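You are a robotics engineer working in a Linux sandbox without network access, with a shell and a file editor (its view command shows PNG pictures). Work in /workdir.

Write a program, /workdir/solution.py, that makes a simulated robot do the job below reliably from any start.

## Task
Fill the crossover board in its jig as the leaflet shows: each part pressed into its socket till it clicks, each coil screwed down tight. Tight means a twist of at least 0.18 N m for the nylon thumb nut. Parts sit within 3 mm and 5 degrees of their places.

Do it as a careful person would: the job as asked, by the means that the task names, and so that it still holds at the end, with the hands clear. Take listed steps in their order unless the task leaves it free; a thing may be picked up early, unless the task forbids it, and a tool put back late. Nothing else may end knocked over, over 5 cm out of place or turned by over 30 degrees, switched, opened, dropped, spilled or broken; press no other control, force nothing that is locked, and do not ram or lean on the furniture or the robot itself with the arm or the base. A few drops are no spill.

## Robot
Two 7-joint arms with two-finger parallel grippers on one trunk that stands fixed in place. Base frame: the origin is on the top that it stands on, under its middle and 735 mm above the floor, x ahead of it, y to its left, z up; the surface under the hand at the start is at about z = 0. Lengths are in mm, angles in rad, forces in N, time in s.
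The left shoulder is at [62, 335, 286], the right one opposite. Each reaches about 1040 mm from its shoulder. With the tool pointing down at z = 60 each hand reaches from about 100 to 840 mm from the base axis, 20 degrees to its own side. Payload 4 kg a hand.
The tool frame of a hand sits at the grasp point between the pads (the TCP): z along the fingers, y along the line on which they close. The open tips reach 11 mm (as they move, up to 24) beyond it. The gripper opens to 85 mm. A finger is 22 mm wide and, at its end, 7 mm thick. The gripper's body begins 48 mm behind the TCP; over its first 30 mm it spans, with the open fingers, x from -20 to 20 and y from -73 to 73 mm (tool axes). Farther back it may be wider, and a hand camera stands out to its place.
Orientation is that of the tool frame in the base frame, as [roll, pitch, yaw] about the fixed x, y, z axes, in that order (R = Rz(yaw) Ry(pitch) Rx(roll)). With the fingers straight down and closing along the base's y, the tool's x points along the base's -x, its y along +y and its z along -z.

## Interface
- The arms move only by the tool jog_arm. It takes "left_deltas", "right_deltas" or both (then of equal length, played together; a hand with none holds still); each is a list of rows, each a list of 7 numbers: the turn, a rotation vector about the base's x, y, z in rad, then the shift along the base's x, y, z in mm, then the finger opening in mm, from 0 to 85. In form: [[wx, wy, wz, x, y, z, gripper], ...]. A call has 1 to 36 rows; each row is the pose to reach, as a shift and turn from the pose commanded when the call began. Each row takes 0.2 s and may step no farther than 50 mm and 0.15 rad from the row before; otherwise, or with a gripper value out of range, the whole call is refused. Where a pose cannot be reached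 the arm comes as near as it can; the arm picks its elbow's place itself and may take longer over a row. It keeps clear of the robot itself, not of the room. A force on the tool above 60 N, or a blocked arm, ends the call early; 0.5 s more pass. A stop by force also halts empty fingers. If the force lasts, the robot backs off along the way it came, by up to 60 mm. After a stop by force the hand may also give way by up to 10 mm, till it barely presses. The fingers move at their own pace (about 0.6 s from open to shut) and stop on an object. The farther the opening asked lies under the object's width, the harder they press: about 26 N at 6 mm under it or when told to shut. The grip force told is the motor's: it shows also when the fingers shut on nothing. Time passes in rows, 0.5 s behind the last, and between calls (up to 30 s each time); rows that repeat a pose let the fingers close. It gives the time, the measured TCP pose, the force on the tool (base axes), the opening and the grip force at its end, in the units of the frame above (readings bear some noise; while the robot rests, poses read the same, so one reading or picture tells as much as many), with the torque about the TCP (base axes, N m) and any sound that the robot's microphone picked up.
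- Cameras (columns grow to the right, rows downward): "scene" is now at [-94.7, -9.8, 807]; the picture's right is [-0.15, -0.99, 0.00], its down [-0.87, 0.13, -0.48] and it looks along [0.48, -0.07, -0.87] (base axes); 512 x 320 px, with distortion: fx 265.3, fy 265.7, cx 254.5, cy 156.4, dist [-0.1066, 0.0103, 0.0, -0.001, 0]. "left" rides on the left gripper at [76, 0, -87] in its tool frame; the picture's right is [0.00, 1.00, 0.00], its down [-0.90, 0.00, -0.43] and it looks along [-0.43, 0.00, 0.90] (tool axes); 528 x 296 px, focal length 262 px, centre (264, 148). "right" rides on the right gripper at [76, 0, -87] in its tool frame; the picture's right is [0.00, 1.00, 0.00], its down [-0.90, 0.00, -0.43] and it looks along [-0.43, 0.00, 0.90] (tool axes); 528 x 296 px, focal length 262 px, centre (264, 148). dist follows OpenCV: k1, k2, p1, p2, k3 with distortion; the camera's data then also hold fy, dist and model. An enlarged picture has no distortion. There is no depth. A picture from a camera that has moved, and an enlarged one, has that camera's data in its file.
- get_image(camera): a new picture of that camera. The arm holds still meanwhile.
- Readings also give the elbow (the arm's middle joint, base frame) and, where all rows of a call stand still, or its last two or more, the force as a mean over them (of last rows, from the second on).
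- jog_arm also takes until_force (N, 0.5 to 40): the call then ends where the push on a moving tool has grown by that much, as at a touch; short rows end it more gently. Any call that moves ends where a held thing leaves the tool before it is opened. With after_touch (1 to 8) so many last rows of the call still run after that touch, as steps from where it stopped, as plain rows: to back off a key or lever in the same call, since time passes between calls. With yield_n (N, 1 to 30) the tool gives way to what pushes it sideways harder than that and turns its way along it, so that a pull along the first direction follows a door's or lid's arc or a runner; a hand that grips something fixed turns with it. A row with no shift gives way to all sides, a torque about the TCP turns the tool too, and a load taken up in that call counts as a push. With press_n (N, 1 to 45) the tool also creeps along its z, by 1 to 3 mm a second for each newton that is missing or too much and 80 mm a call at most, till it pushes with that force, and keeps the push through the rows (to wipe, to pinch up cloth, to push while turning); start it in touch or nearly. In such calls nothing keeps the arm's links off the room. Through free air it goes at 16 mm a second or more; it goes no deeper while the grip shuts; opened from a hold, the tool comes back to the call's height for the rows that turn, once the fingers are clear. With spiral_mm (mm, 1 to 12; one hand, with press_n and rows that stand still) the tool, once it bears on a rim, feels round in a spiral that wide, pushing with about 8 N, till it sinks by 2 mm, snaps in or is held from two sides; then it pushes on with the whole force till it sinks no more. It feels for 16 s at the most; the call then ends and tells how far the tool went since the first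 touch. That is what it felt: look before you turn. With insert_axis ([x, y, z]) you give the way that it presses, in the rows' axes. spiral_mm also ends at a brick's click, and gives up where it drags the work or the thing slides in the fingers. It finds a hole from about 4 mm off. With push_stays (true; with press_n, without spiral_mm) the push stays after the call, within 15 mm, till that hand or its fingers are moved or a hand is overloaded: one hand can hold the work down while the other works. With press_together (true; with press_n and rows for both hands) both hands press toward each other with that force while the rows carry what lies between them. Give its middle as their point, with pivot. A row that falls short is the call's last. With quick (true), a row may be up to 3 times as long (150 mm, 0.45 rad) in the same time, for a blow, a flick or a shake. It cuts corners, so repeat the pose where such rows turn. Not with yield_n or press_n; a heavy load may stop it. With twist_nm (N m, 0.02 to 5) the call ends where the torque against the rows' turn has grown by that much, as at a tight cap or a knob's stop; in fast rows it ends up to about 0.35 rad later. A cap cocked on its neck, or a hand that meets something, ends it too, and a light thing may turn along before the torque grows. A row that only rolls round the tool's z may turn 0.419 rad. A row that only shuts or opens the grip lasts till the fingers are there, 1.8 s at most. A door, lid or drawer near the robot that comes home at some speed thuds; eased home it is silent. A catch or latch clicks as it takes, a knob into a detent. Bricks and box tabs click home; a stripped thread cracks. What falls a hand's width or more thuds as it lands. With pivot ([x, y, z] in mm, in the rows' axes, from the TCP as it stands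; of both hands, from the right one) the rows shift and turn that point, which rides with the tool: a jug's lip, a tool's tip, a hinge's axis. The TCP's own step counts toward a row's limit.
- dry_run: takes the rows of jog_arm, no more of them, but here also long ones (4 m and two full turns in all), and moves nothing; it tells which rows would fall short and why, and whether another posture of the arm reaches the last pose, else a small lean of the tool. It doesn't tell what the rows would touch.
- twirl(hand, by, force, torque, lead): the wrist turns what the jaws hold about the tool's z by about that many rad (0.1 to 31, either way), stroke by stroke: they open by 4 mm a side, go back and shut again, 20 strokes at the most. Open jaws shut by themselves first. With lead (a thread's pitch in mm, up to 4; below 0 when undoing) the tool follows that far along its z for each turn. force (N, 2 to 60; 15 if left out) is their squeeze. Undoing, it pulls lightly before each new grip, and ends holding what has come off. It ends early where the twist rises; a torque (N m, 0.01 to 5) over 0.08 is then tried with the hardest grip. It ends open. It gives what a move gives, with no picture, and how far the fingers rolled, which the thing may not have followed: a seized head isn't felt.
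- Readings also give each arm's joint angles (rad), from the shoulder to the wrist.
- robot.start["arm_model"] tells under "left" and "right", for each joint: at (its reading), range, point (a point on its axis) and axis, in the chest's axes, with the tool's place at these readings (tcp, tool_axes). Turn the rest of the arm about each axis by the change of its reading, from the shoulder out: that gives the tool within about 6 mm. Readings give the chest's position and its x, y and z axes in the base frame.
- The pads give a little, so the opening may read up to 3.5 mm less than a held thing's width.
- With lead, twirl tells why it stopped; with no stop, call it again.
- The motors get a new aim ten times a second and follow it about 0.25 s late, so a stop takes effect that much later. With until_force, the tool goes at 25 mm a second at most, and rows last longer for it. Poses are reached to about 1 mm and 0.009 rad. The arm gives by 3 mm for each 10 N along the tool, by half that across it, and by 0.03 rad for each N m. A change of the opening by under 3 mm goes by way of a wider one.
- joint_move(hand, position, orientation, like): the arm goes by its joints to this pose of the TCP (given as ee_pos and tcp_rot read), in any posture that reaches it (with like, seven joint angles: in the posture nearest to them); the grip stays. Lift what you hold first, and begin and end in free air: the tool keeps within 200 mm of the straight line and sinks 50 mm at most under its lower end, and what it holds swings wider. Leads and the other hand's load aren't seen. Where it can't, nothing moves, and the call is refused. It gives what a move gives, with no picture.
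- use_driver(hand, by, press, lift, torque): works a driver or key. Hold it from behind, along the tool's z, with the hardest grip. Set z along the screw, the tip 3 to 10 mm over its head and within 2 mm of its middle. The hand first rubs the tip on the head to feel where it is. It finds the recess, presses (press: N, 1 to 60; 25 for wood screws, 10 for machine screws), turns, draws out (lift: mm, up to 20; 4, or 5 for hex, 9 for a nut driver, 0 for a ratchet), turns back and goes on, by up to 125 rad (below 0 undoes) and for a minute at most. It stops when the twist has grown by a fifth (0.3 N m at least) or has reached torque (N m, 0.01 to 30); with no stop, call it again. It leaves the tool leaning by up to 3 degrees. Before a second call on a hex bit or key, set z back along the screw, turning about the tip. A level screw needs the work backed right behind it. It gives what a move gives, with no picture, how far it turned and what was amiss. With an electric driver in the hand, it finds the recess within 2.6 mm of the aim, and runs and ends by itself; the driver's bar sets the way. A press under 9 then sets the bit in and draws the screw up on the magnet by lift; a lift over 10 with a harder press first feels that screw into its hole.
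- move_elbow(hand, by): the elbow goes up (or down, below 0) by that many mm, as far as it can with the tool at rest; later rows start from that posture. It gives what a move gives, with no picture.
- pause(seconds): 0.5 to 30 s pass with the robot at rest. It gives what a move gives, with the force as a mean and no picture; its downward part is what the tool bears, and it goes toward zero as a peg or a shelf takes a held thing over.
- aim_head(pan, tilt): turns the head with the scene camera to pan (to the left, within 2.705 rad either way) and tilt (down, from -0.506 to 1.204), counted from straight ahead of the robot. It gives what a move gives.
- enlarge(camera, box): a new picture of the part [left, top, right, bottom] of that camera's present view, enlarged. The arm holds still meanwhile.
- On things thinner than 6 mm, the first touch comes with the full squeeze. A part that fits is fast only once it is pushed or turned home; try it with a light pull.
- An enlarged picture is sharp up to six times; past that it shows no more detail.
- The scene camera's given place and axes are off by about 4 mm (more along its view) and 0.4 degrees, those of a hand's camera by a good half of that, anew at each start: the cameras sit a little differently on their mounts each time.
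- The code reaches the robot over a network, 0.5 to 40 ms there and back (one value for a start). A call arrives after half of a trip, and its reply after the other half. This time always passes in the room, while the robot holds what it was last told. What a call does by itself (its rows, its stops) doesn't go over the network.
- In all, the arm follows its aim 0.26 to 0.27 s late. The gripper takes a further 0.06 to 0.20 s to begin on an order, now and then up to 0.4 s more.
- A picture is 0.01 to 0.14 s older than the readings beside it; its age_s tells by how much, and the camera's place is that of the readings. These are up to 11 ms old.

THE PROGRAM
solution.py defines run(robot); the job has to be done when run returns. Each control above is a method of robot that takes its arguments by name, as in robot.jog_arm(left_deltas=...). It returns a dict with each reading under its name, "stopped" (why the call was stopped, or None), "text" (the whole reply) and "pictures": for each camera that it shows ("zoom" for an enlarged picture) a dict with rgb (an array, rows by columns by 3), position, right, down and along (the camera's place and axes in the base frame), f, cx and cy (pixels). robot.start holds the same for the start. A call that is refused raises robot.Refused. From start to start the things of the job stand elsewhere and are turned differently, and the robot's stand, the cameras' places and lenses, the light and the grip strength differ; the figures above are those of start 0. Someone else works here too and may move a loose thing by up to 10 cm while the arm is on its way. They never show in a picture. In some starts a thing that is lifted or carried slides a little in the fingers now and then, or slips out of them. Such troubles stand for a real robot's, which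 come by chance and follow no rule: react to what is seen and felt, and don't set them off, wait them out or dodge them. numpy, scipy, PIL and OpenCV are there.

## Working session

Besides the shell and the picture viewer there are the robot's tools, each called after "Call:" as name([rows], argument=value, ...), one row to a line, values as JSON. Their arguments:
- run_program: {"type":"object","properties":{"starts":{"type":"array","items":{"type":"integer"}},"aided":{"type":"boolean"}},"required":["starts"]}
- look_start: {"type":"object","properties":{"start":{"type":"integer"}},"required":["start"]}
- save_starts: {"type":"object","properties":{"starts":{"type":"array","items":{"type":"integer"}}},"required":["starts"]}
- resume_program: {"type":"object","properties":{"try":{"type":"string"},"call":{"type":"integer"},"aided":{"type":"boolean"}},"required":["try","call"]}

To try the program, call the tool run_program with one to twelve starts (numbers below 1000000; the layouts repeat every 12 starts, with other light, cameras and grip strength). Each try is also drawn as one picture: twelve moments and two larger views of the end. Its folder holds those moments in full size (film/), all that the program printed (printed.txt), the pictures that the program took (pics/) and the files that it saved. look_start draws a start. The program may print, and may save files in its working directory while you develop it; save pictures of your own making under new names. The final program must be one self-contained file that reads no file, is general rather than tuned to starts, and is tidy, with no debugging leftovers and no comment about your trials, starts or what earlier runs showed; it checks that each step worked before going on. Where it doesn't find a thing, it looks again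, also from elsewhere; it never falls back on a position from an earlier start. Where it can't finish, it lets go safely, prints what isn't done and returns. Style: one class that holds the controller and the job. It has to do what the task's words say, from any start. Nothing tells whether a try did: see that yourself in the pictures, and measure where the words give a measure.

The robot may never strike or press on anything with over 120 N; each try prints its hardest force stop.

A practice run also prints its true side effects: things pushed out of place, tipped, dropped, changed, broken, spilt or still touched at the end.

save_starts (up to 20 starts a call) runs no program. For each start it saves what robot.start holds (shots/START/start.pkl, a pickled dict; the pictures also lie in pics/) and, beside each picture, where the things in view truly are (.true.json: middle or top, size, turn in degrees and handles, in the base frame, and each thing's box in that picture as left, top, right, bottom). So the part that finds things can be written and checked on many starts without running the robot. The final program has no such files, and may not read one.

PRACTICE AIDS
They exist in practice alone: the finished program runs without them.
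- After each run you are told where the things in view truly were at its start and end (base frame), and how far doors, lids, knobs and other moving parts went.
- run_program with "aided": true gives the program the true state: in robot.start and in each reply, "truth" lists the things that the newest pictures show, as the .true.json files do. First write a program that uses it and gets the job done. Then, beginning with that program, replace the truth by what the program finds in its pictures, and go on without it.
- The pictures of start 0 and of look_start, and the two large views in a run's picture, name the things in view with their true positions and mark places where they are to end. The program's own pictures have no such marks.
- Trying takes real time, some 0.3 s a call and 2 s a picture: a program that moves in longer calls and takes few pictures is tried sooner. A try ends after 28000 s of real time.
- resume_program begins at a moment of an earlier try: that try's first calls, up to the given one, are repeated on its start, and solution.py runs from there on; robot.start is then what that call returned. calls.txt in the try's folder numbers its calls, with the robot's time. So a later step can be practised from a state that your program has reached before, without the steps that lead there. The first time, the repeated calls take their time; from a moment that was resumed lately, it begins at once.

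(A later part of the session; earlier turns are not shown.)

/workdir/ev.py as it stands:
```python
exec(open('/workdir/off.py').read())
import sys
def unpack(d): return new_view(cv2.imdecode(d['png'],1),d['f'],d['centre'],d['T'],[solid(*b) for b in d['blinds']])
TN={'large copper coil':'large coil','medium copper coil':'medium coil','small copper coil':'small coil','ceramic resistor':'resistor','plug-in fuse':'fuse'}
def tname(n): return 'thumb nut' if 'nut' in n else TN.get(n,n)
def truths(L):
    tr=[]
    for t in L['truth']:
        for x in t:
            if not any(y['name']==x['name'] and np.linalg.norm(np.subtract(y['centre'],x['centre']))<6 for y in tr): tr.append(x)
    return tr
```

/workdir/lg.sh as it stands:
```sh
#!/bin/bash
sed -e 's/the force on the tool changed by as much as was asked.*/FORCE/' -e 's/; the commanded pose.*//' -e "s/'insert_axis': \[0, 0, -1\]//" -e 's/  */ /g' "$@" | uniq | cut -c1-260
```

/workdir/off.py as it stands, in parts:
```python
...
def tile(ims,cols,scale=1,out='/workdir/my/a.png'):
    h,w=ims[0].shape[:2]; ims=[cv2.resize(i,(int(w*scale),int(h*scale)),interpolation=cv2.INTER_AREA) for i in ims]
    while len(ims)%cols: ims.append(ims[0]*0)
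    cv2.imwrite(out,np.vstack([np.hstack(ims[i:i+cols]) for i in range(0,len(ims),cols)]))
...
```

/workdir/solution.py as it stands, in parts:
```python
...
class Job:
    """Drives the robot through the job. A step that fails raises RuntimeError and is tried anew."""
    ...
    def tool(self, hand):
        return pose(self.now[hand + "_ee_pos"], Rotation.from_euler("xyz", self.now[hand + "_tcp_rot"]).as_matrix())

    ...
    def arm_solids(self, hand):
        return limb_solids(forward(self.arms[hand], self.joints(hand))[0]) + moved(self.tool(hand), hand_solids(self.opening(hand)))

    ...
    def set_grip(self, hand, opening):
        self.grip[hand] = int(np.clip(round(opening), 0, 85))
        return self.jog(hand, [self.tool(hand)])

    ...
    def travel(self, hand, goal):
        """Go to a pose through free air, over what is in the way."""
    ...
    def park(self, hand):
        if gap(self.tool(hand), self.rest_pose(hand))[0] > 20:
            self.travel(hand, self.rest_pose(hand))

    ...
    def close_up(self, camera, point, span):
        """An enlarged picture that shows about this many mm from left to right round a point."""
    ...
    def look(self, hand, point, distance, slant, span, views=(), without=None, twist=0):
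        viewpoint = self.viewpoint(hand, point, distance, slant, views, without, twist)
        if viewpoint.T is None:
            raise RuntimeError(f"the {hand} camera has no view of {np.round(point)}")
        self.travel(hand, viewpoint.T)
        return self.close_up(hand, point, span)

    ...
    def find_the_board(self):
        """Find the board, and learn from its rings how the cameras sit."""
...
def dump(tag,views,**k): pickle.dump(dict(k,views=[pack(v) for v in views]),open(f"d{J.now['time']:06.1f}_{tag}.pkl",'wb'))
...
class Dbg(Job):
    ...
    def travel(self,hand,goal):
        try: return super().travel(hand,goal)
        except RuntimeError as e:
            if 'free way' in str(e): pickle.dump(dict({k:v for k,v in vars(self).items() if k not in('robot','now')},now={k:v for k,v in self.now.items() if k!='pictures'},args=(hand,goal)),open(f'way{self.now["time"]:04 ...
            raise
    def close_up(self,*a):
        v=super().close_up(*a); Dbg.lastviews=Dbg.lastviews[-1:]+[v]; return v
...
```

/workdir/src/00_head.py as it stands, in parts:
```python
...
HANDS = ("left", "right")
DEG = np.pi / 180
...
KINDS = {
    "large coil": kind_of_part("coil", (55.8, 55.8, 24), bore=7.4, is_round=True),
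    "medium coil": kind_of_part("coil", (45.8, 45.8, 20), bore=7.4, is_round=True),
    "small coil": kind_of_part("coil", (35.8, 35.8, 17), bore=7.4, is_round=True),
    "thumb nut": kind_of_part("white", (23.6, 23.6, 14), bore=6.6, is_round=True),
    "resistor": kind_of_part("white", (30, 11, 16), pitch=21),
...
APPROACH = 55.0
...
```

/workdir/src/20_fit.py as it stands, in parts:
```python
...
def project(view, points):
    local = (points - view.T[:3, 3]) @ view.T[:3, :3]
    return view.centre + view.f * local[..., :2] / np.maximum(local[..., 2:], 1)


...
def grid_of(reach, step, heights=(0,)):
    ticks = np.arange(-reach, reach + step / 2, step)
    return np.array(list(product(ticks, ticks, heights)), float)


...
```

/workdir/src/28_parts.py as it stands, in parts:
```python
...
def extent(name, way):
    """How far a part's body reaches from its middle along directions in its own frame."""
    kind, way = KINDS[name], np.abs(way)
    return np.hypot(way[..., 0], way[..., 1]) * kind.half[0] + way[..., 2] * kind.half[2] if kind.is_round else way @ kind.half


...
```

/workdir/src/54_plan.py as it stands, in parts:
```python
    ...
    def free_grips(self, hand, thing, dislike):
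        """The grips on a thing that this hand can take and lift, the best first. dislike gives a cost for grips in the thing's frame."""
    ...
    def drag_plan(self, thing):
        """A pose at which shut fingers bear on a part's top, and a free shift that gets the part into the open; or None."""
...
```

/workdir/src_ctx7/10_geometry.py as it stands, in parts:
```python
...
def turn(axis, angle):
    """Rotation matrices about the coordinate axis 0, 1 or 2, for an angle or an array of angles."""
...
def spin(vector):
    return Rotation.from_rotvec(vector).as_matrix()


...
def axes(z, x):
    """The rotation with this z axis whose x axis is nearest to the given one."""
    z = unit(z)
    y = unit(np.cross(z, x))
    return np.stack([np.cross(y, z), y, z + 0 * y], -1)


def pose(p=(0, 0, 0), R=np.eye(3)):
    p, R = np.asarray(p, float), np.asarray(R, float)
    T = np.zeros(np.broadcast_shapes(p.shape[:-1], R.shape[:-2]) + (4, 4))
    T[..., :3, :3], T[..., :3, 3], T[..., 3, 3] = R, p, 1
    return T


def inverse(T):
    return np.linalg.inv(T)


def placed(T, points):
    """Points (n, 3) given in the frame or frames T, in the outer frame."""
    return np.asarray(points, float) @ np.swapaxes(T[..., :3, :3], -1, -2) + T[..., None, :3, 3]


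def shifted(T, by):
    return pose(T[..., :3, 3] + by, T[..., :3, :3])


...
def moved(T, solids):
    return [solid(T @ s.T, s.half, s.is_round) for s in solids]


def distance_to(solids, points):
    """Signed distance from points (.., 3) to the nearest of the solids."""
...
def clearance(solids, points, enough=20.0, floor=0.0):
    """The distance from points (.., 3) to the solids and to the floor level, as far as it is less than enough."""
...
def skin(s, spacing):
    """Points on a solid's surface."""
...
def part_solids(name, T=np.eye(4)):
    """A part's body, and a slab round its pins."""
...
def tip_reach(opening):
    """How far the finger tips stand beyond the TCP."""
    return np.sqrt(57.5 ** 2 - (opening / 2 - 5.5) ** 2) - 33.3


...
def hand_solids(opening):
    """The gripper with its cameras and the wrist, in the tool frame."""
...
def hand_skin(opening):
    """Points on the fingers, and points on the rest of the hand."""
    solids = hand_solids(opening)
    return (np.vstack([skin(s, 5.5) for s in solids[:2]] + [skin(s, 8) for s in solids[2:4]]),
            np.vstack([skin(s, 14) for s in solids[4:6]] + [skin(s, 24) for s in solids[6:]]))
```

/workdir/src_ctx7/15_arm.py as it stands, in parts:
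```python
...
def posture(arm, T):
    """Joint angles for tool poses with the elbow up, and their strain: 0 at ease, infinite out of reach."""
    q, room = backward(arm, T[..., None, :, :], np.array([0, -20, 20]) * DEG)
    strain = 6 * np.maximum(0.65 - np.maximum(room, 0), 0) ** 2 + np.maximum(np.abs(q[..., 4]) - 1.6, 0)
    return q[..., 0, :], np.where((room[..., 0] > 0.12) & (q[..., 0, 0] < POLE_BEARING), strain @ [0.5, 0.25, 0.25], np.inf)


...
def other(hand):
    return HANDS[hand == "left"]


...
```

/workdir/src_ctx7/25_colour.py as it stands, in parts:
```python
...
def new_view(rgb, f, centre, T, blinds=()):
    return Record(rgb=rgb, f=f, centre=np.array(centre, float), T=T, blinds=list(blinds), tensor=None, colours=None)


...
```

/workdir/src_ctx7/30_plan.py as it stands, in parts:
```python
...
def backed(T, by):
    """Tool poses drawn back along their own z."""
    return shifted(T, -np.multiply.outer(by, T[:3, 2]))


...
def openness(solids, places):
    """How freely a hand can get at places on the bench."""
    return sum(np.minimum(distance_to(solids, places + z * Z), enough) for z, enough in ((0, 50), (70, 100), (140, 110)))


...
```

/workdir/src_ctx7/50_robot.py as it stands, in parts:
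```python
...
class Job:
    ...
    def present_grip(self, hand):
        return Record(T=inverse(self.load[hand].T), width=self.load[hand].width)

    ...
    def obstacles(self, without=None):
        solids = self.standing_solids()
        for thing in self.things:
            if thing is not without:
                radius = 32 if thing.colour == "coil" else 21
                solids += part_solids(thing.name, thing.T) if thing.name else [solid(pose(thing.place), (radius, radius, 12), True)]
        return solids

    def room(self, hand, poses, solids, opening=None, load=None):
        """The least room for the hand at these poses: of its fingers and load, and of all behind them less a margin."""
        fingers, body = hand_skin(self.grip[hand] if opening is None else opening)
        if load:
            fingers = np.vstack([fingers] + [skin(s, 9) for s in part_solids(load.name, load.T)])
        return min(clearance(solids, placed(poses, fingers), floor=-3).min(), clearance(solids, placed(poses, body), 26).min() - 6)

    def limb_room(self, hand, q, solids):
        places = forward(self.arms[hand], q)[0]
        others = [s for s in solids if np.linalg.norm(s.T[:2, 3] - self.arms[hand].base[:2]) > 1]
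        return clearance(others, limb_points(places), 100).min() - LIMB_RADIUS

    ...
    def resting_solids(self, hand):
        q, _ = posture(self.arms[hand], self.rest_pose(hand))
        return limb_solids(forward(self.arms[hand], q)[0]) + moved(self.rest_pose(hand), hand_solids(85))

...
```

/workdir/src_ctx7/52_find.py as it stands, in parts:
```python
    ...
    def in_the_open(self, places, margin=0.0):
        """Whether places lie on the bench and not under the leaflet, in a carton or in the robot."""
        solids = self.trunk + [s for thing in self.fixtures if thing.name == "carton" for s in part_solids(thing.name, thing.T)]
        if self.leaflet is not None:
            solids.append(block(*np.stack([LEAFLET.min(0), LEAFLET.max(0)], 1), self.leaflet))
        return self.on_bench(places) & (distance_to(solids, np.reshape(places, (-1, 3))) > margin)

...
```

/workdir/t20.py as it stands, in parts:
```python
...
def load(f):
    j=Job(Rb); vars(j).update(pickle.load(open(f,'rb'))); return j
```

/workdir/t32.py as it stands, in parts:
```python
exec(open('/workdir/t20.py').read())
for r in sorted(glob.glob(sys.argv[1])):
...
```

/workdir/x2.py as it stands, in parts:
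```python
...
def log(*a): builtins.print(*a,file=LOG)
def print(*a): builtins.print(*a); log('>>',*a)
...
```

```bash
cd /workdir; echo == 49; grep -B8 -A3 -m1 "no room" runs/022_start49/log.txt | bash lg.sh; grep -n "blue" runs/022_start49/log.txt | bash lg.sh | head -20; echo == 51; grep -B8 -A3 -m1 "no room" runs/022_start51/log.txt | bash lg.sh; cat t20.py
```

```text
== 49
 1766 #969 jog_arm right {'until_force': 3} F[-0.7, 1.0, 0.4] p[582.2, 48.2, 45.0] op0.1 ["stopped in row 8 (right hand): FORCE
 1772 #970 jog_arm right {'press_n': 6, } F[3.7, 0.6, 4.8] p[434.5, 34.2, 25.3] op0.1 []
 1780 examine blue [435. 38. 10.] [0] []
 1793 scan [585. 53. 10.] [('coil', [402.0, 319.0]), ('coil', [558.0, 56.0]), ('coil', [624.0, 55.0]), ('blue', [570.0, 82.0]), ('white', [310.0, 33.0]), ('white', [308.0, 115.0])]
 1803 examine blue [570. 82. 10.] [0] ['blue capacitor q0.63 s92 c0.76 w145 [569.8 85. 10. ] up[ 0.2 -1. -0. ]']
 1816 examine coil [558. 56. 20.] [0] []
 1830 examine coil [624. 55. 20.] [0] []
 ['install', 'fetch', 'make_room']
>> Trouble at 1830 s: there is no room to grip the blue capacitor.
1830 #1012 real2759 INSTALL blue capacitor [ 315. -284. 38.]
 ['install', 'fetch', 'make_room']
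>> Trouble at 1830 s: there is no room to grip the blue capacitor.
207:1578 #866 real2404 INSTALL blue capacitor [315. -56. 38.]
208: 1597 examine blue [ 290. -329. 10.] [0] ['blue capacitor q0.70 s89 c0.90 w127 [ 291.9 -330.7 10. ] up[0.1 1. 0. ]']
210: 1607 #884 pick blue capacitor left [ 292. -331. 10.] c1.0 tilt15 play5 X grip[ 6.91 19.12 -11.82] z[-0.34 -0.94 -0.01]
213: held blue capacitor q0.58 s64 c0.75 w110 2 vs prior (tool) [-1.13 -0.07 0.85] [ 3.61 1.74 -0.04] ERR[-0.2 -1.02 0.31]
216: held blue capacitor q0.52 s89 c0.69 w170 3 vs prior (tool) [-0.38 -0.02 0.61] [-0.45 -1.17 3.4 ] ERR[-0.28 -0.27 -0.04]
224:1701 #936 real2573 INSTALL blue capacitor [ 315. -284. 38.]
225: 1710 examine blue [590. 52. 10.] [0] ['blue capacitor q0.70 s107 c0.99 w153 [584.7 53.5 10. ] up[ 0.1 -1. 0. ]']
230: 1780 examine blue [435. 38. 10.] [0] []
231: 1793 scan [585. 53. 10.] [('coil', [402.0, 319.0]), ('coil', [558.0, 56.0]), ('coil', [624.0, 55.0]), ('blue', [570.0, 82.0]), ('white', [310.0, 33.0]), ('white', [308.0, 115.0])]
232: 1803 examine blue [570. 82. 10.] [0] ['blue capacitor q0.63 s92 c0.76 w145 [569.8 85. 10. ] up[ 0.2 -1. -0. ]']
236:>> Trouble at 1830 s: there is no room to grip the blue capacitor.
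237:1830 #1012 real2759 INSTALL blue capacitor [ 315. -284. 38.]
239:>> Trouble at 1830 s: there is no room to grip the blue capacitor.
240:1830 #1012 real2763 INSTALL blue capacitor [ 315. -284. 38.]
242:>> Trouble at 1830 s: there is no room to grip the blue capacitor.
243:1830 #1012 real2767 INSTALL blue capacitor [ 315. -284. 38.]
245:>> Trouble at 1830 s: there is no room to grip the blue capacitor.
317:>> Not done: the blue capacitor at [ 0. -114.] on the board.
== 51
 height d[1.52 0.71 5.05] r[-0. -0.48 0.14] [0.3, 0.5, 0.6]
 1808 #976 jog_arm left {'press_n': 16, } F[-0.1, -1.8, 6.9] p[265.3, -286.2, 71.8] op20.3 []
 1809 #977 jog_arm left {'press_n': 16, , 'spiral_mm': 3} F[0.6, -0.1, 1.0] p[265.2, -285.7, 69.9] op20.3 ['the left tool went since the first touch: [0.3, 0.4, -1.0]', 'heard: snap', 'stopped in row 3 (left hand): it sank and bears again, or is held from two 
 stands_out -0.6414446916438195 ERR[ 0.06 0.86 -0.08]
1812 #981 real2675 INSTALL fuse [ 217. -148. 29.]
 1827 examine orange [ 445. -540. 10.] [0] ['fuse q0.65 s58 c0.75 w90 [ 447.7 -544.3 4.5] up[-0. 1. 0.]']
 ['install', 'fetch', 'make_room']
>> Trouble at 1827 s: there is no room to grip the fuse.
1827 #991 real2692 INSTALL fuse [ 217. -148. 29.]
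 ['install', 'fetch', 'make_room']
>> Trouble at 1827 s: there is no room to grip the fuse.
exec(open('/workdir/ev.py').read())
st=pickle.load(open('shots/0/start.pkl','rb'))
class Rb: start=st
def load(f):
    j=Job(Rb); vars(j).update(pickle.load(open(f,'rb'))); return j
```

```bash
cd /workdir; cat ev.py | head -30; cat > t35.py <<'EOF'
exec(open('/workdir/t20.py').read())
import sys
def topdraw(j,name,centre,span=420,extra=()):
    S=900; im=np.full((S,S,3),255,np.uint8)
    v=new_view(im,S/span*1e5,(S/2,S/2),pose(np.r_[centre[:2],1e5],axes(-Z,-Y)))
    for s,c in [(s,(120,120,120)) for s in j.obstacles()]+[(s,(255,0,0)) for s in extra]:
        p=project(v,skin(s,max(3,s.half.min()/2) if s.is_round else 2*s.half.max())); cv2.polylines(im,[cv2.convexHull(np.rint(np.clip(p,-9999,9999)).astype(np.int32))],True,c,1)
    for t in j.things:
        cv2.putText(im,(t.name or '?'+t.colour)[:9],tuple(np.rint(project(v,t.place)).astype(int).tolist()),0,.4,(0,0,200))
    cv2.imwrite(name,im[:,:,::-1]); return im
EOF
cat > t36.py <<'EOF'
exec(open('/workdir/t35.py').read())
import glob
ims=[]
for run,n,c in (('51','0991',(447,-544)),('49','1012',(570,85)),('43','0965',(300,-250))):
    j=load(f'runs/022_start{run}/state{n}.pkl')
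    print(run,[(t.name,t.colour,t.place.round().tolist()) for t in j.things],[(f.name,f.T[:3,3].round()) for f in j.fixtures],j.leaflet[:3,3].round())
    ims.append(cv2.resize(topdraw(j,'my/a.png',np.array(c),600),(600,600),interpolation=cv2.INTER_AREA))
cv2.imwrite('my/a.png',np.hstack(ims)[:,:,::-1])
EOF
OMP_NUM_THREADS=1 python t36.py
```

```text
exec(open('/workdir/off.py').read())
import sys
def unpack(d): return new_view(cv2.imdecode(d['png'],1),d['f'],d['centre'],d['T'],[solid(*b) for b in d['blinds']])
TN={'large copper coil':'large coil','medium copper coil':'medium coil','small copper coil':'small coil','ceramic resistor':'resistor','plug-in fuse':'fuse'}
def tname(n): return 'thumb nut' if 'nut' in n else TN.get(n,n)
def truths(L):
    tr=[]
    for t in L['truth']:
        for x in t:
            if not any(y['name']==x['name'] and np.linalg.norm(np.subtract(y['centre'],x['centre']))<6 for y in tr): tr.append(x)
    return tr
51 [(None, 'blue', [90.0, 12.0, 10.0]), (None, 'green', [369.0, -483.0, 10.0]), (None, 'grey', [320.0, 240.0, 10.0]), ('grey terminal block', 'grey', [101.0, -193.0, 7.0]), ('fuse', 'orange', [448.0, -544.0, 4.0])] [('carton', array([ 545., -555.,   40.])), ('carton', array([545., 219.,  40.])), ('rack', array([182.,  93.,   6.])), ('rack', array([ 219., -465.,    6.]))] [ 536. -137.    0.]
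49 [(None, 'grey', [507.0, -413.0, 10.0]), (None, 'grey', [39.0, -457.0, 10.0]), (None, 'grey', [-29.0, -297.0, 10.0]), (None, 'green', [304.0, -644.0, 10.0]), ('grey terminal block', 'grey', [461.0, 167.0, 7.0]), ('fuse', 'orange', [329.0, -350.0, 4.0]), (None, 'coil', [402.0, 319.0, 20.0]), (None, 'white', [310.0, 33.0, 10.0]), (None, 'white', [308.0, 115.0, 10.0]), ('blue capacitor', 'blue', [570.0, 85.0, 10.0])] [('carton', array([ 594., -554.,   40.])), ('carton', array([594., 219.,  40.])), ('rack', array([270., 125.,   6.])), ('rack', array([ 264., -508.,    6.]))] [ 603. -191.    0.]
43 [(None, 'coil', [534.0, -408.0, 20.0]), (None, 'coil', [525.0, 67.0, 20.0]), (None, 'orange', [468.0, -349.0, 10.0]), (None, 'grey', [223.0, -256.0, 10.0]), ('grey terminal block', 'grey', [214.0, -282.0, 7.0]), ('green terminal block', 'green', [409.0, -519.0, 7.0]), ('grey terminal block', 'grey', [313.0, 299.0, 7.0])] [('carton', array([ 595., -556.,   40.])), ('carton', array([594., 219.,  40.])), ('rack', array([317.,  98.,   6.])), ('rack', array([ 270., -465.,    6.]))] [ 612. -161.    0.]
```

View /workdir/my/a.png

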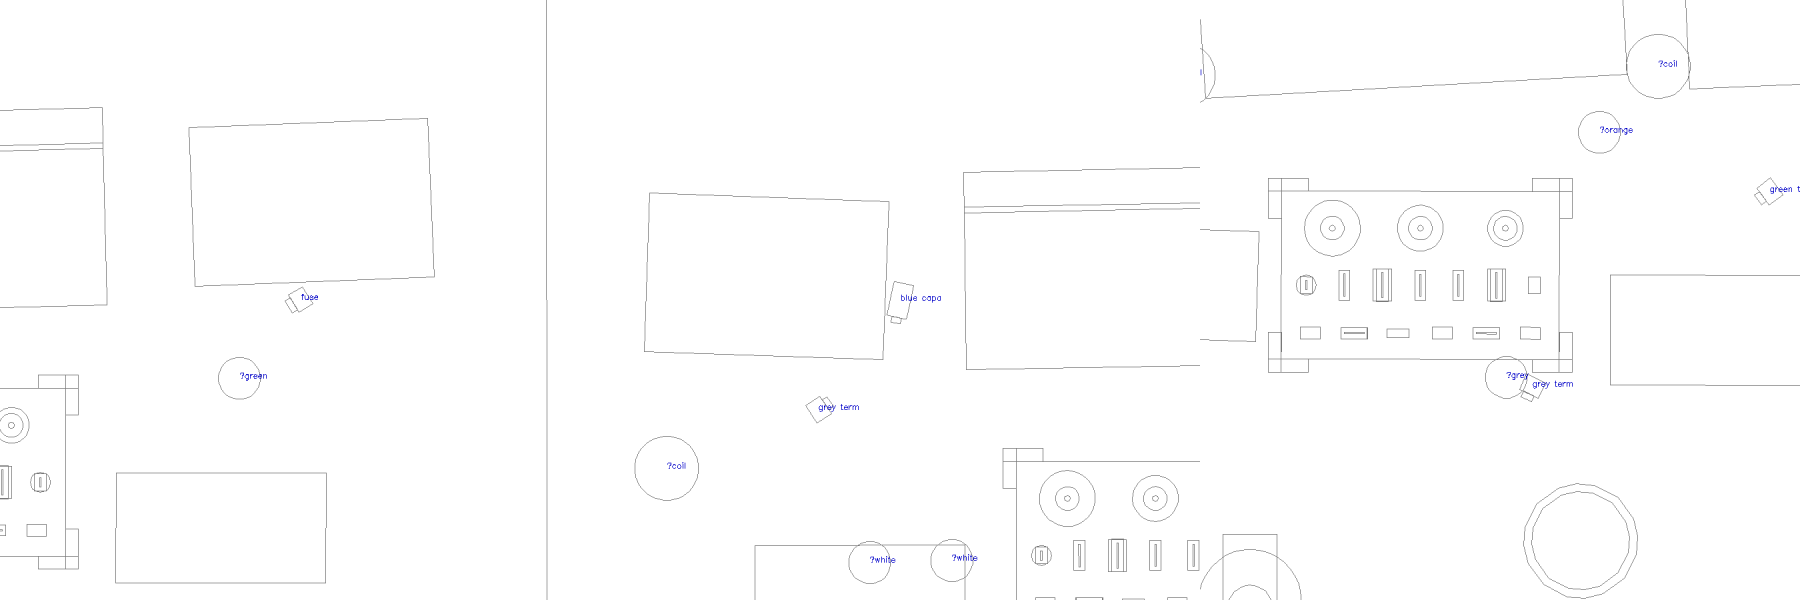

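```bash
cd /workdir; cat off.py; cat > t37.py <<'EOF'
exec(open('/workdir/t35.py').read())
import time
for run,n,name in (('51','0991','fuse'),('49','1012','blue capacitor')):
    self=j=load(f'runs/022_start{run}/state{n}.pkl')
    thing=[t for t in j.things if t.name==name][0]
    solids, tip = self.obstacles(thing), tip_reach(0)
    body = np.vstack([skin(s, 9) for s in part_solids(thing.name, thing.T)])
    print(name,'wall',distance_to(solids,thing.place),clearance(solids, body, floor=-99).min())
    touching, shifts = min(clearance(solids, body, floor=-99).min(), 1), grid_of(150, 15)
    gain = openness(solids, thing.place + shifts) - np.linalg.norm(shifts, axis=1) / 6
    better = [shifts[k] for k in np.argsort(-gain) if gain[k] > gain[len(gain) // 2] + 8 and self.in_the_open(thing.place + shifts[k], 20)[0]]
    ways = [way for by in better for way in [np.linspace(0 * by, by, 9)] if clearance(solids, body + way[:, None], floor=-99).min() > touching - 1.5]
    print(len(better),len(ways),[w[-1] for w in ways[:5]])
    R = np.array([spin(tilt * DEG * turn(2, way * DEG) @ X) @ turn(2, yaw * DEG) @ axes(-Z, X)
                  for tilt, way in [(0, 0), *product((10, 20, 30,40,50), range(0, 360, 30))] for yaw in range(0, 360, 15)])
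    corners = np.c_[np.clip(-6 * R[:, 2, :2], -1, 1) * [9, 5], np.full(len(R), tip)]
    poses = pose(thing.place + extent(thing.name, thing.T[2, :3]) * Z - (R @ corners[..., None])[..., 0], R)
    for hand in HANDS:
        q, strain = posture(self.arms[hand], poses); res=[]
        for k in np.nonzero(np.isfinite(strain))[0]:
            res.append((self.room(hand, backed(poses[k], [0, 25, APPROACH]), solids, 0),self.limb_room(hand, q[k], solids),np.degrees(np.arccos(-R[k,2,2])),strain[k]))
        res.sort(reverse=True); print(hand,len(res),np.array(res[:6]).round(1))
    t=time.time(); print(j.drag_plan(thing),time.time()-t)
    print([len(list(islice(j.free_grips(h,thing,lambda *g:0),5))) for h in HANDS])
EOF
OMP_NUM_THREADS=1 python t37.py
```

```text
import pickle,glob,time,json
open('/workdir/my/all.py','w').write(''.join(open(f).read() for f in sorted(glob.glob('/workdir/src/*.py')))); exec(compile(open('/workdir/my/all.py').read(),'/workdir/my/all.py','exec'))
np.set_printoptions(precision=2,suppress=True,linewidth=200)
def draw(name,T,v,im=None,col=(0,255,0)):
    im=v.rgb[:,:,::-1].copy() if im is None else im; o=outline(name,T,v,v.blinds)
    for p,w in zip(o.pixels,o.weight):
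        if w>0: cv2.circle(im,(int(round(p[0]*8)),int(round(p[1]*8))),10,col if w>.5 else (0,200,255),-1,cv2.LINE_AA,3)
    return im
def tile(ims,cols,scale=1,out='/workdir/my/a.png'):
    h,w=ims[0].shape[:2]; ims=[cv2.resize(i,(int(w*scale),int(h*scale)),interpolation=cv2.INTER_AREA) for i in ims]
    while len(ims)%cols: ims.append(ims[0]*0)
    cv2.imwrite(out,np.vstack([np.hstack(ims[i:i+cols]) for i in range(0,len(ims),cols)]))
def label(im,t): cv2.putText(im,t,(3,16),0,.55,(0,0,0),3); cv2.putText(im,t,(3,16),0,.55,(0,255,255),1); return im
def big(name,T,v,size=440,mm=26):
    c=project(v,T[:3,3]); s=size/(2*mm*pixels_per_mm(v,T[:3,3])); M=np.array([[s,0,size/2-s*c[0]],[0,s,size/2-s*c[1]]])
    w=Record(**vars(v)); w.rgb=cv2.warpAffine(v.rgb,M,(size,size),flags=cv2.INTER_CUBIC); w.f=v.f*s; w.centre=v.centre*s+M[:,2]
    return draw(name,T,w)
fuse wall 17.882805151278475 5.235437643945005
214 164 [array([-90., -45.,   0.]), array([-90., -60.,   0.]), array([-90., -75.,   0.]), array([-75., -45.,   0.]), array([-105.,  -60.,    0.])]
left 22 [[-6.3 46.  50.   0.6]
 [-6.3 46.  50.   0.6]
 [-9.  46.  50.   0.6]
 [-9.  46.  50.   0.6]
 [-9.4 46.  50.   0.6]
 [-9.4 46.  50.   0.6]]
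right 1260 [[ 5.9 46.  40.   1.4]
 [ 5.9 46.  40.   1.4]
 [ 5.4 46.  40.   1.2]
 [ 5.4 46.  40.   1.2]
 [ 4.7 46.  50.   2.4]
 [ 3.8 46.  50.   0.5]]
None 1.0716590881347656
[0, 0]
blue capacitor wall 15.13765253747576 2.424396223220171
124 54 [array([-150.,  -30.,    0.]), array([-150.,  -15.,    0.]), array([-135.,  -45.,    0.]), array([-150.,    0.,    0.]), array([-135.,  -30.,    0.])]
left 1128 [[ 1.7 46.  50.   0. ]
 [-2.8 46.  40.   0.1]
 [-3.2 46.  50.   0.4]
 [-3.2 46.  50.   0. ]
 [-3.8 46.  40.   1.5]
 [-3.8 46.  40.   0. ]]
right 935 [[ 1.7 46.  50.   2.4]
 [-2.8 46.  40.   1.6]
 [-3.2 46.  50.   2.3]
 [-3.2 46.  50.   2.3]
 [-3.8 46.  40.   1.8]
 [-3.8 46.  40.   1.6]]
None 2.098475694656372
[0, 0]
```

```bash
cd /workdir; cat >> t37.py <<'EOF'
    for tl in (0,10,20,30,40):
        ks=[k for k in range(len(R)) if abs(np.degrees(np.arccos(min(1,-R[k,2,2])))-tl)<1]
        rooms=[self.room('right', backed(poses[k], [0, 25, APPROACH]), solids, 0) for k in ks]
        k=ks[int(np.argmax(rooms))]; f,b=hand_skin(0); P=backed(poses[k], [0, 25, APPROACH]); c=clearance(solids,placed(P,b),26); i=np.unravel_index(c.argmin(),c.shape)
        print(tl,max(rooms),R[k][:,2],R[k][:,0],'crit',b[i[1]],placed(P,b)[i],[posture(self.arms[h],poses[k])[1] for h in HANDS], posture(self.arms['right'],poses[k])[0])
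EOF
OMP_NUM_THREADS=1 python t37.py | grep -A1 crit
```

```text
0 -10.96134574290869 [ 0.  0. -1.] [1. 0. 0.] crit [ 20.   -66.   -31.06] [ 467.72 -478.34   64.  ] [array(inf), array(0.02)] [-0.51  0.7  -0.    1.86 -0.    0.57  0.51]
10 -9.977401310645462 [ 0.15  0.09 -0.98] [ 0.99 -0.01  0.15] crit [ 20.   -66.   -31.06] [ 466.8  -480.96   73.35] [array(inf), array(0.14)] [-0.61  0.68  0.    1.94 -0.36  0.47  0.93]
20 -1.221407578745314 [ 0.34 -0.   -0.94] [0.94 0.   0.34] crit [ 20.   -66.   -31.06] [ 456.16 -478.34   70.6 ] [array(inf), array(0.97)] [-0.65  0.64 -0.    2.17 -1.35  0.21  1.96]
30 0.2370687511215266 [ 0.5  -0.   -0.87] [0.87 0.   0.5 ] crit [ 12.   -31.   -14.06] [ 446.91 -513.34   52.41] [array(inf), array(2.07)] [-0.76  0.68 -0.    2.31 -2.15  0.42  2.88]
40 5.921917812840828 [ 0.64 -0.   -0.77] [ 0.  1. -0.] crit [-20.   -66.   -31.06] [ 365.64 -564.34   11.92] [array(inf), array(1.38)] [-0.88  0.79 -0.    2.42 -2.32  0.74 -1.49]
blue capacitor wall 15.13765253747576 2.424396223220171
--
0 -10.658163128516968 [ 0.  0. -1.] [0.26 0.97 0.  ] crit [ 20.    -6.   -31.06] [569.21 105.85  75.03] [array(0.), array(0.)] [ 0.68  1.08 -0.    0.92  0.    1.14  0.63]
10 -6.740735162640675 [ 0.    0.17 -0.98] [0.   0.98 0.17] crit [ 20.    66.   -31.06] [635.83 103.99  79.23] [array(0.), array(0.)] [ 0.62  1.01 -0.    1.09 -0.18  0.94  1.05]
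20 -5.830277184216408 [ 0.17  0.3  -0.94] [-0.03  0.95  0.3 ] crit [-53.  17. -82.] [574.53  11.01 110.31] [array(0.17), array(0.06)] [ 0.62  0.9  -0.    1.41 -0.29  0.53  1.18]
30 -5.306503860724646 [ 0.43  0.25 -0.87] [-0.06  0.97  0.25] crit [ 20.   -42.   -31.06] [511.05 101.4   58.89] [array(inf), array(1.03)] [ 0.74  0.84 -0.    1.66  0.71  0.17  0.15]
40 -2.79597904494797 [ 0.56  0.32 -0.77] [-0.5   0.87  0.  ] crit [ 12.    31.   -14.06] [566.56  96.94  72.28] [array(0.09), array(1.56)] [ 0.76  0.85 -0.    1.85  2.59  0.28 -1.21]
```

```bash
cd /workdir; ls my | head -80 | tr '\n' ' '; ls runs/00[1-9]*/pics | head -60 | tr '\n' ' '
```

```text
a.png all.py b.png brd.png c.png cal0.pkl fits.pkl leaf.png mock.txt obs.pkl prof scenes0.png scenes1.png scenes2.png sheet.png src_bak1 t15.txt t17.txt runs/002_start1/pics: 000_left.json 000_left.png 000_right.json 000_right.png 000_scene.json 000_scene.png  runs/003_start0/pics: 000_left.json 000_left.png 000_right.json 000_right.png 000_scene.json 000_scene.png 002_zoom.json 002_zoom.png 003_zoom.json 003_zoom.png 004_zoom.json 004_zoom.png 005_zoom.json 005_zoom.png 006_zoom.json 006_zoom.png 007_zoom.json 007_zoom.png 008_zoom.json 008_zoom.png 009_zoom.json 009_zoom.png  runs/004_start0/pics: 000_left.json 000_left.png 000_right.json 000_right.png 000_scene.json 000_scene.png 003_right.json 003_right.png 004_zoom.json 004_zoom.png 007_right.json 007_right.png 008_zoom.json 008_zoom.png 010_right.json 010_right.png 011_zoom.json 011_zoom.png 013_right.json 013_right.png 014_zoom.json 014_zoom.png 016_right.json 016_right.png 017_zoom.json 017_zoom.png 019_right.json 
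```

```bash
cd /workdir; cat > x3.py <<'EOF'

import pickle
def run(robot):
    j=Job(robot); j.find_the_board(); j.park('right'); out=[]
    for x in (X,-Z):
        T=pose((400,60,170),axes(-Y,x))
        j.travel('left',T)
        j.things=[]; keep=j.resting_solids; j.resting_solids=lambda h: j.arm_solids('left')
        p=placed(T,[(0,0,-45)])[0]
        for op in (0,30,50):
            j.set_grip('left',op)
            v=j.look('right',p,260,0,330) if op==0 else j.close_up('right',p,330)
            out.append((v.rgb,v.f,v.centre,v.T,j.tool('left'),op))
        j.resting_solids=keep; j.park('right')
    pickle.dump(out,open('hand.pkl','wb'))
EOF
cat src/*.py x3.py > solution.py
```

```text
(no output)
```

Call:
run_program(starts=[0])

```text
start 0: the program ran to its end; ended at 111 s after 77 calls; force stops 0; side effects: none; picture: runs/023_start0/film.png
truly, at the start (base frame, mm): large copper coil middle [388.0, 143.0, 12.0], turned 136.0 degrees; medium copper coil middle [460.0, 303.0, 10.0], turned 170.0 degrees; small copper coil middle [428.0, 71.0, 9.0], turned 0.0 degrees; blue capacitor middle [144.0, -213.0, 10.0], turned -98.0 degrees; ceramic resistor middle [225.0, 277.0, 6.0], turned 73.0 degrees; yellow capacitor middle [202.0, -271.0, 9.0], turned 84.0 degrees; ceramic resistor middle [155.0, -81.0, 6.0], turned -53.0 degrees; ceramic resistor middle [151.0, -323.0, 6.0], turned 168.0 degrees; yellow capacitor middle [189.0, 143.0, 9.0], turned 177.0 degrees; blue capacitor middle [291.0, -328.0, 15.0], turned -87.0 degrees; green terminal block middle [424.0, -450.0, 7.0], turned 1.0 degrees; red capacitor middle [387.0, 299.0, 6.0], turned -113.0 degrees; plug-in fuse middle [190.0, -187.0, 5.0], turned 54.0 degrees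; grey terminal block middle [468.0, -132.0, 7.0], turned -78.0 degrees; red capacitor middle [456.0, 193.0, 6.0], turned 89.0 degrees; grey terminal block middle [221.0, -105.0, 7.0], turned 95.0 degrees
truly, at the end (base frame, mm): large copper coil middle [388.0, 143.0, 12.0], turned 136.0 degrees; medium copper coil middle [460.0, 303.0, 10.0], turned 170.0 degrees; small copper coil middle [428.0, 71.0, 9.0], turned 0.0 degrees; blue capacitor middle [144.0, -213.0, 10.0], turned -98.0 degrees; ceramic resistor middle [225.0, 277.0, 6.0], turned 73.0 degrees; yellow capacitor middle [202.0, -271.0, 9.0], turned 84.0 degrees; ceramic resistor middle [155.0, -81.0, 6.0], turned -53.0 degrees; ceramic resistor middle [151.0, -323.0, 6.0], turned 168.0 degrees; yellow capacitor middle [189.0, 143.0, 9.0], turned 177.0 degrees; blue capacitor middle [291.0, -328.0, 15.0], turned -87.0 degrees; green terminal block middle [424.0, -450.0, 7.0], turned 1.0 degrees; red capacitor middle [387.0, 299.0, 6.0], turned -113.0 degrees; plug-in fuse middle [190.0, -187.0, 5.0], turned 54.0 degrees; grey terminal block middle [468.0, -132.0, 7.0], turned -78.0 degrees; red capacitor middle [456.0, 193.0, 6.0], turned 89.0 degrees; grey terminal block middle [221.0, -105.0, 7.0], turned 95.0 degrees
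```

```bash
cd /workdir; cat > t38.py <<'EOF'
exec(open('/workdir/off.py').read())
ims=[]
for rgb,f,c,T,tool,op in pickle.load(open('runs/023_start0/hand.pkl','rb')):
    s=1.3; im=cv2.resize(np.uint8(255*(rgb/255.)**.6),None,fx=s,fy=s,interpolation=cv2.INTER_CUBIC)[:,:,::-1].copy(); v=new_view(im,f*s,(c+.5)*s-.5,T)
    for so in moved(tool,hand_solids(op)):
        p=project(v,skin(so,12 if so.is_round else 2*so.half.max())); cv2.polylines(im,[cv2.convexHull(np.rint(p).astype(np.int32))],True,(0,0,255),1)
    ims.append(im); print(tool[:3,:3].T@(T-tool)[:3,3])
tile(ims,3)
EOF
python t38.py; python -c "
from PIL import Image; print(Image.open('/workdir/my/a.png').size)"
```

```text
[  0.96 265.5  -57.67]
[  0.96 265.5  -57.77]
[  0.96 265.6  -57.77]
[-256.05   -0.34  -51.99]
[-256.05   -0.35  -52.09]
[-256.04   -0.3   -52.1 ]
(2058, 770)
```

View /workdir/my/a.png

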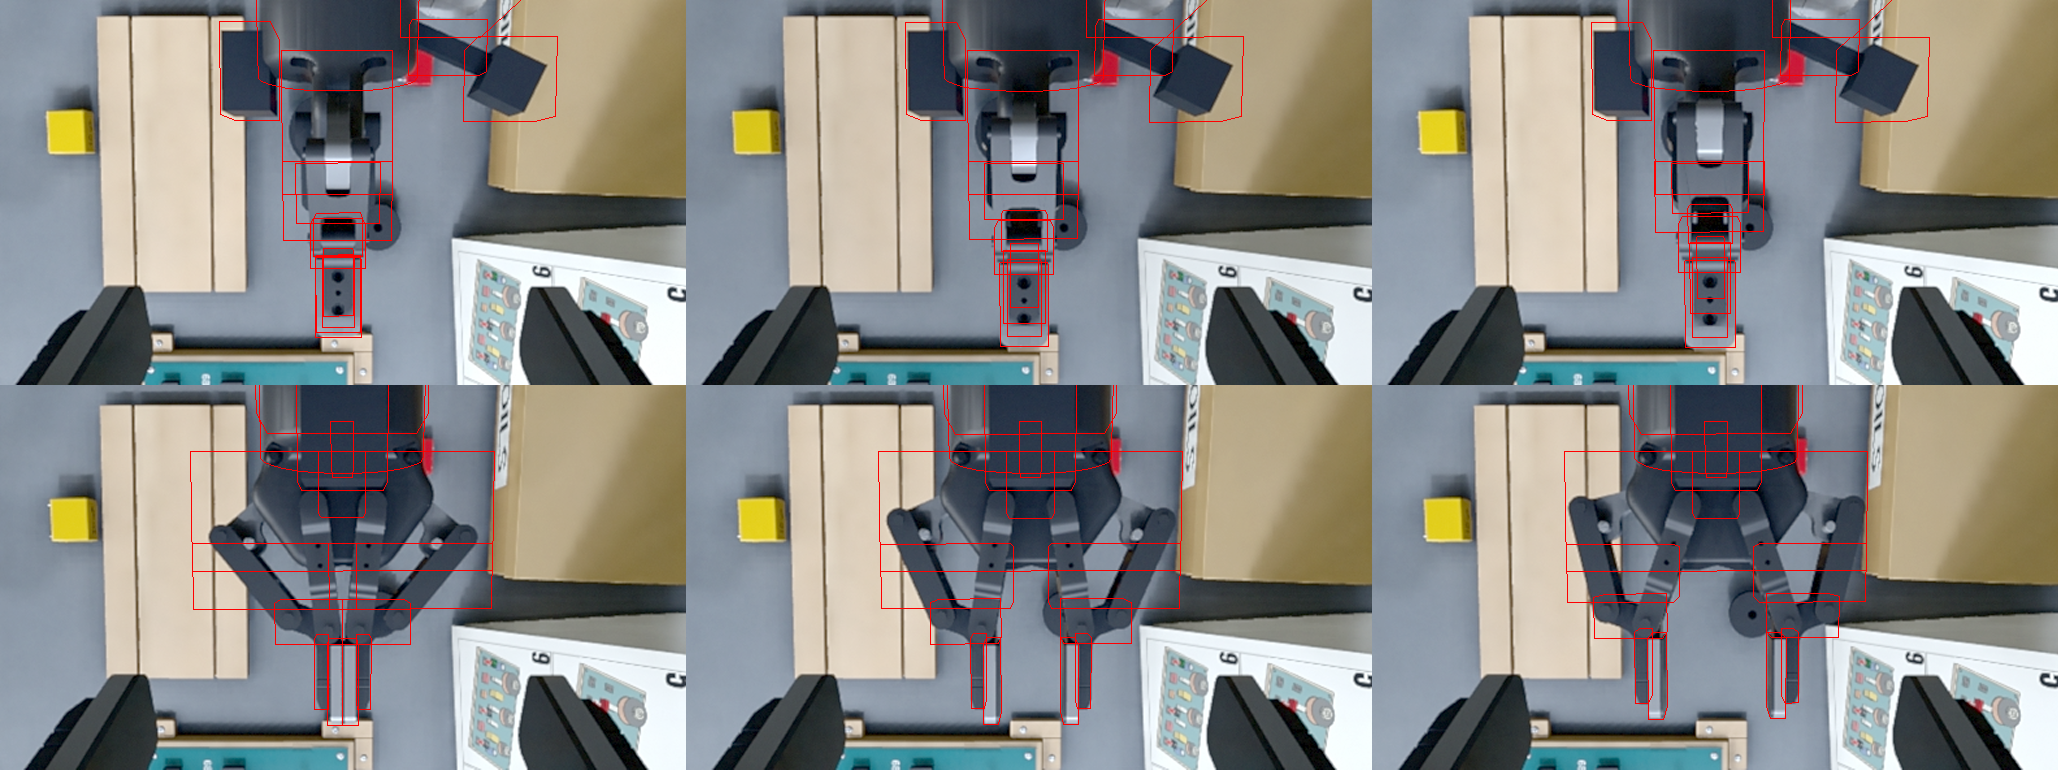

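```bash
cd /workdir
python - <<'EOF'
import glob,re
for f in sorted(glob.glob('runs/01[56]_start*/log.txt')+glob.glob('runs/022_start*/log.txt')):
    L=open(f).read().split('\n'); out=[]
    for i,l in enumerate(L):
        if ' pick ' in l and 'coil' in l:
            m=re.search(r'pick (\w)\w+ coil (\w).*tilt(\w+) ',l); rest=[]
            for x in L[i+1:]:
                if 'INSTALL' in x or ' pick ' in x: break
                rest.append(x)
            c=[x.split()[4] for x in rest if 'closed' in x]; t=[x[x.index(':')+2:][-22:] for x in rest if 'Trouble' in x]
            h=[re.search(r'\(tool\) (\[.*?\]) (\[.*?\])',x) for x in rest if 'held' in x]
            h=[ (round(float(y.group(1).strip('[]').split()[2]),1),round(float(y.group(2).strip('[]').split()[1]))) for y in h]
            out.append(f"{m.group(1)}{m.group(2)} t{m.group(3)} {c[0] if c else ''}N {h[0] if h else ''} {t[0] if t else ''}")
    print(f[5:16],' | '.join(out))
EOF
grep -h "slipped\|slid too\|has slid" runs/022_start*/log.txt runs/015_start*/log.txt | wc -l
```

```text
015_start24 lr t0 44.6N (-0.2, -1)  | ml t0 44.3N (-0.4, 0)  | sl t0 44.1N (-0.2, 0) 
015_start25 ll t0 37.8N (0.1, 0)  | ml t12 33.1N (0.0, -1)  | sr t0 33.3N (-0.4, -1) 
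015_start26 lr t0 41.9N (-0.0, 0)  | ml t12 42.4N (-0.1, 0)  | sl t0 41.5N (-0.3, 0) 
015_start27 ll t12 31.1N (0.0, 0)  | mr t12 N  and finds no free way. | mr t12 N  and finds no free way. | mr t12 N  and finds no free way.
20Traceback (most recent call last):
  File "<stdin>", line 12, in <module>
AttributeError: 'NoneType' object has no attribute 'group'
```

```bash
cd /workdir; cat > t39.py <<'EOF'
exec(open('/workdir/t35.py').read())
self=j=load('runs/022_start43/state0965.pkl'); hand='right'; name='blue capacitor'
target=j.board@pose((0,-114,17)); grip=j.present_grip(hand); print(grip.T)
kind, arm, solids = KINDS[name], self.arms[hand], self.obstacles() + self.resting_solids(other(hand))
for a in (0,180):
    P=target@pose(R=turn(2,a*DEG))@grip.T; q,c=posture(arm,P); T=shifted(P,3*Z)
    ways = np.vstack([shifted(T, np.outer([0, 20, 45], Z)), backed(T, [15, 30, 50])])
    f,b=hand_skin(27); cl=clearance(solids,placed(ways,f)); i=np.unravel_index(cl.argmin(),cl.shape)
    print(a,q,c,posture(arm,shifted(P,45*Z))[1],self.room(hand,ways,solids,27),self.limb_room(hand,q,solids),f[i[1]],placed(inverse(j.board),placed(ways,f)[i][None]))
EOF
OMP_NUM_THREADS=1 python t39.py
```

```text
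[[-1.   -0.05 -0.02 -0.42]
 [-0.05  1.    0.03 -0.59]
 [ 0.02  0.03 -1.   23.32]
 [ 0.    0.    0.    1.  ]]
0 [ 0.13  0.42 -0.    2.43 -0.11  0.32 -3.13] inf inf 2.044800365719645 46.0 [-7.5  26.7  17.14] [[  5.53 -87.04  26.92]]
180 [ 0.22  0.41  0.    2.45  0.13  0.28 -0.29] 0.9451231648379254 0.33282580170567416 1.9444285309233589 46.0 [  7.5  -26.7   17.14] [[  7.   -86.94  25.45]]
```

```bash
cd /workdir; cat > t40.py <<'EOF'
import glob,re,sys
for f in sorted(sum((glob.glob(g+'/log.txt') for g in sys.argv[2:]),[])):
    L=open(f).read().split('\n'); out=[]
    for i,l in enumerate(L):
        m=re.search(r'pick (\w)[\w ]*?'+sys.argv[1]+r'[\w ]* (l|r)\w+ .*tilt(\w+) ',l)
        if m:
            rest=[]
            for x in L[i+1:]:
                if 'INSTALL' in x or ' pick ' in x: break
                rest.append(x)
            c=[x.split()[4] for x in rest if 'closed' in x]; t=[x[x.index(':')+2:][-32:-14] for x in rest if 'Trouble' in x]
            h=[re.search(r'\(tool\) (\[.*?\]) (\[.*?\])',x) for x in rest if 'held' in x]
            h=[ (round(float(y.group(1).strip('[]').split()[2]),1),round(float(y.group(2).strip('[]').split()[1]))) for y in h]
            if c: out.append(f"{m.group(1)}{m.group(2)} t{m.group(3)} {float(c[0]):.0f}N {h[0] if h else ''}{t[0] if t else ''}".replace(', ',','))
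    print(f[5:16],'|'.join(out))
EOF
python t40.py coil 'runs/01[56]_start*' 'runs/022_start*'; grep -h "slipped\|slid too\|has slid" runs/022_start*/log.txt runs/015_start*/log.txt -H | cut -c6-16,25-110
```

```text
015_start24 lr t0 45N (-0.2,-1)|ml t0 44N (-0.4,0)|sl t0 44N (-0.2,0)
015_start25 ll t0 38N (0.1,0)|ml t12 33N (0.0,-1)|sr t0 33N (-0.4,-1)
015_start26 lr t0 42N (-0.0,0)|ml t12 42N (-0.1,0)|sl t0 42N (-0.3,0)
015_start27 ll t12 31N (0.0,0)
022_start40:>> Trouble at 1443 s: the blue capacitor slipped out of the right hand.
022_start41:>> Trouble at 227 s: the medium coil slipped out of the left hand.
022_start41:>> Trouble at 261 s: the medium coil slipped out of the left hand.
022_start41:>> Trouble at 317 s: the medium coil slipped out of the left hand.
022_start43:>> Trouble at 1873 s: the blue capacitor slipped out of the right hand.
022_start45:>> Trouble at 705 s: the thumb nut slipped out of the left hand.
022_start45:>> Trouble at 2760 s: the yellow capacitor slipped out of the right hand.
022_start47:>> Trouble at 1739 s: the red capacitor has slid too far for a handover.
022_start47:>> Trouble at 2426 s: the grey terminal block has slid too far for a handover.
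022_start47:>> Trouble at 2602 s: the grey terminal block slipped out of the left hand.
022_start48:>> Trouble at 1993 s: the grey terminal block slipped out of the left hand.
022_start49:>> Trouble at 1374 s: the yellow capacitor has slid too far for a handover.
022_start50:>> Trouble at 1369 s: the yellow capacitor has slid too far for a handover.
015_start24:>> Trouble at 1289 s: the yellow capacitor slipped out of the left hand.
015_start24:>> Trouble at 1796 s: the green terminal block slipped out of the left hand.
015_start25:>> Trouble at 1205 s: the yellow capacitor has slid too far for a handover.
015_start26:>> Trouble at 330 s: the thumb nut slipped out of the right hand.
015_start30:>> Trouble at 925 s: the red capacitor slipped out of the right hand.
015_start32:>> Trouble at 1276 s: the yellow capacitor slipped out of the left hand.
015_start32:>> Trouble at 1783 s: the grey terminal block slipped out of the right hand.Traceback (most recent call last):
  File "/workdir/t40.py", line 13, in <module>
    h=[ (round(float(y.group(1).strip('[]').split()[2]),1),round(float(y.group(2).strip('[]').split()[1]))) for y in h]
                     ^^^^^^^
AttributeError: 'NoneType' object has no attribute 'group'
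```

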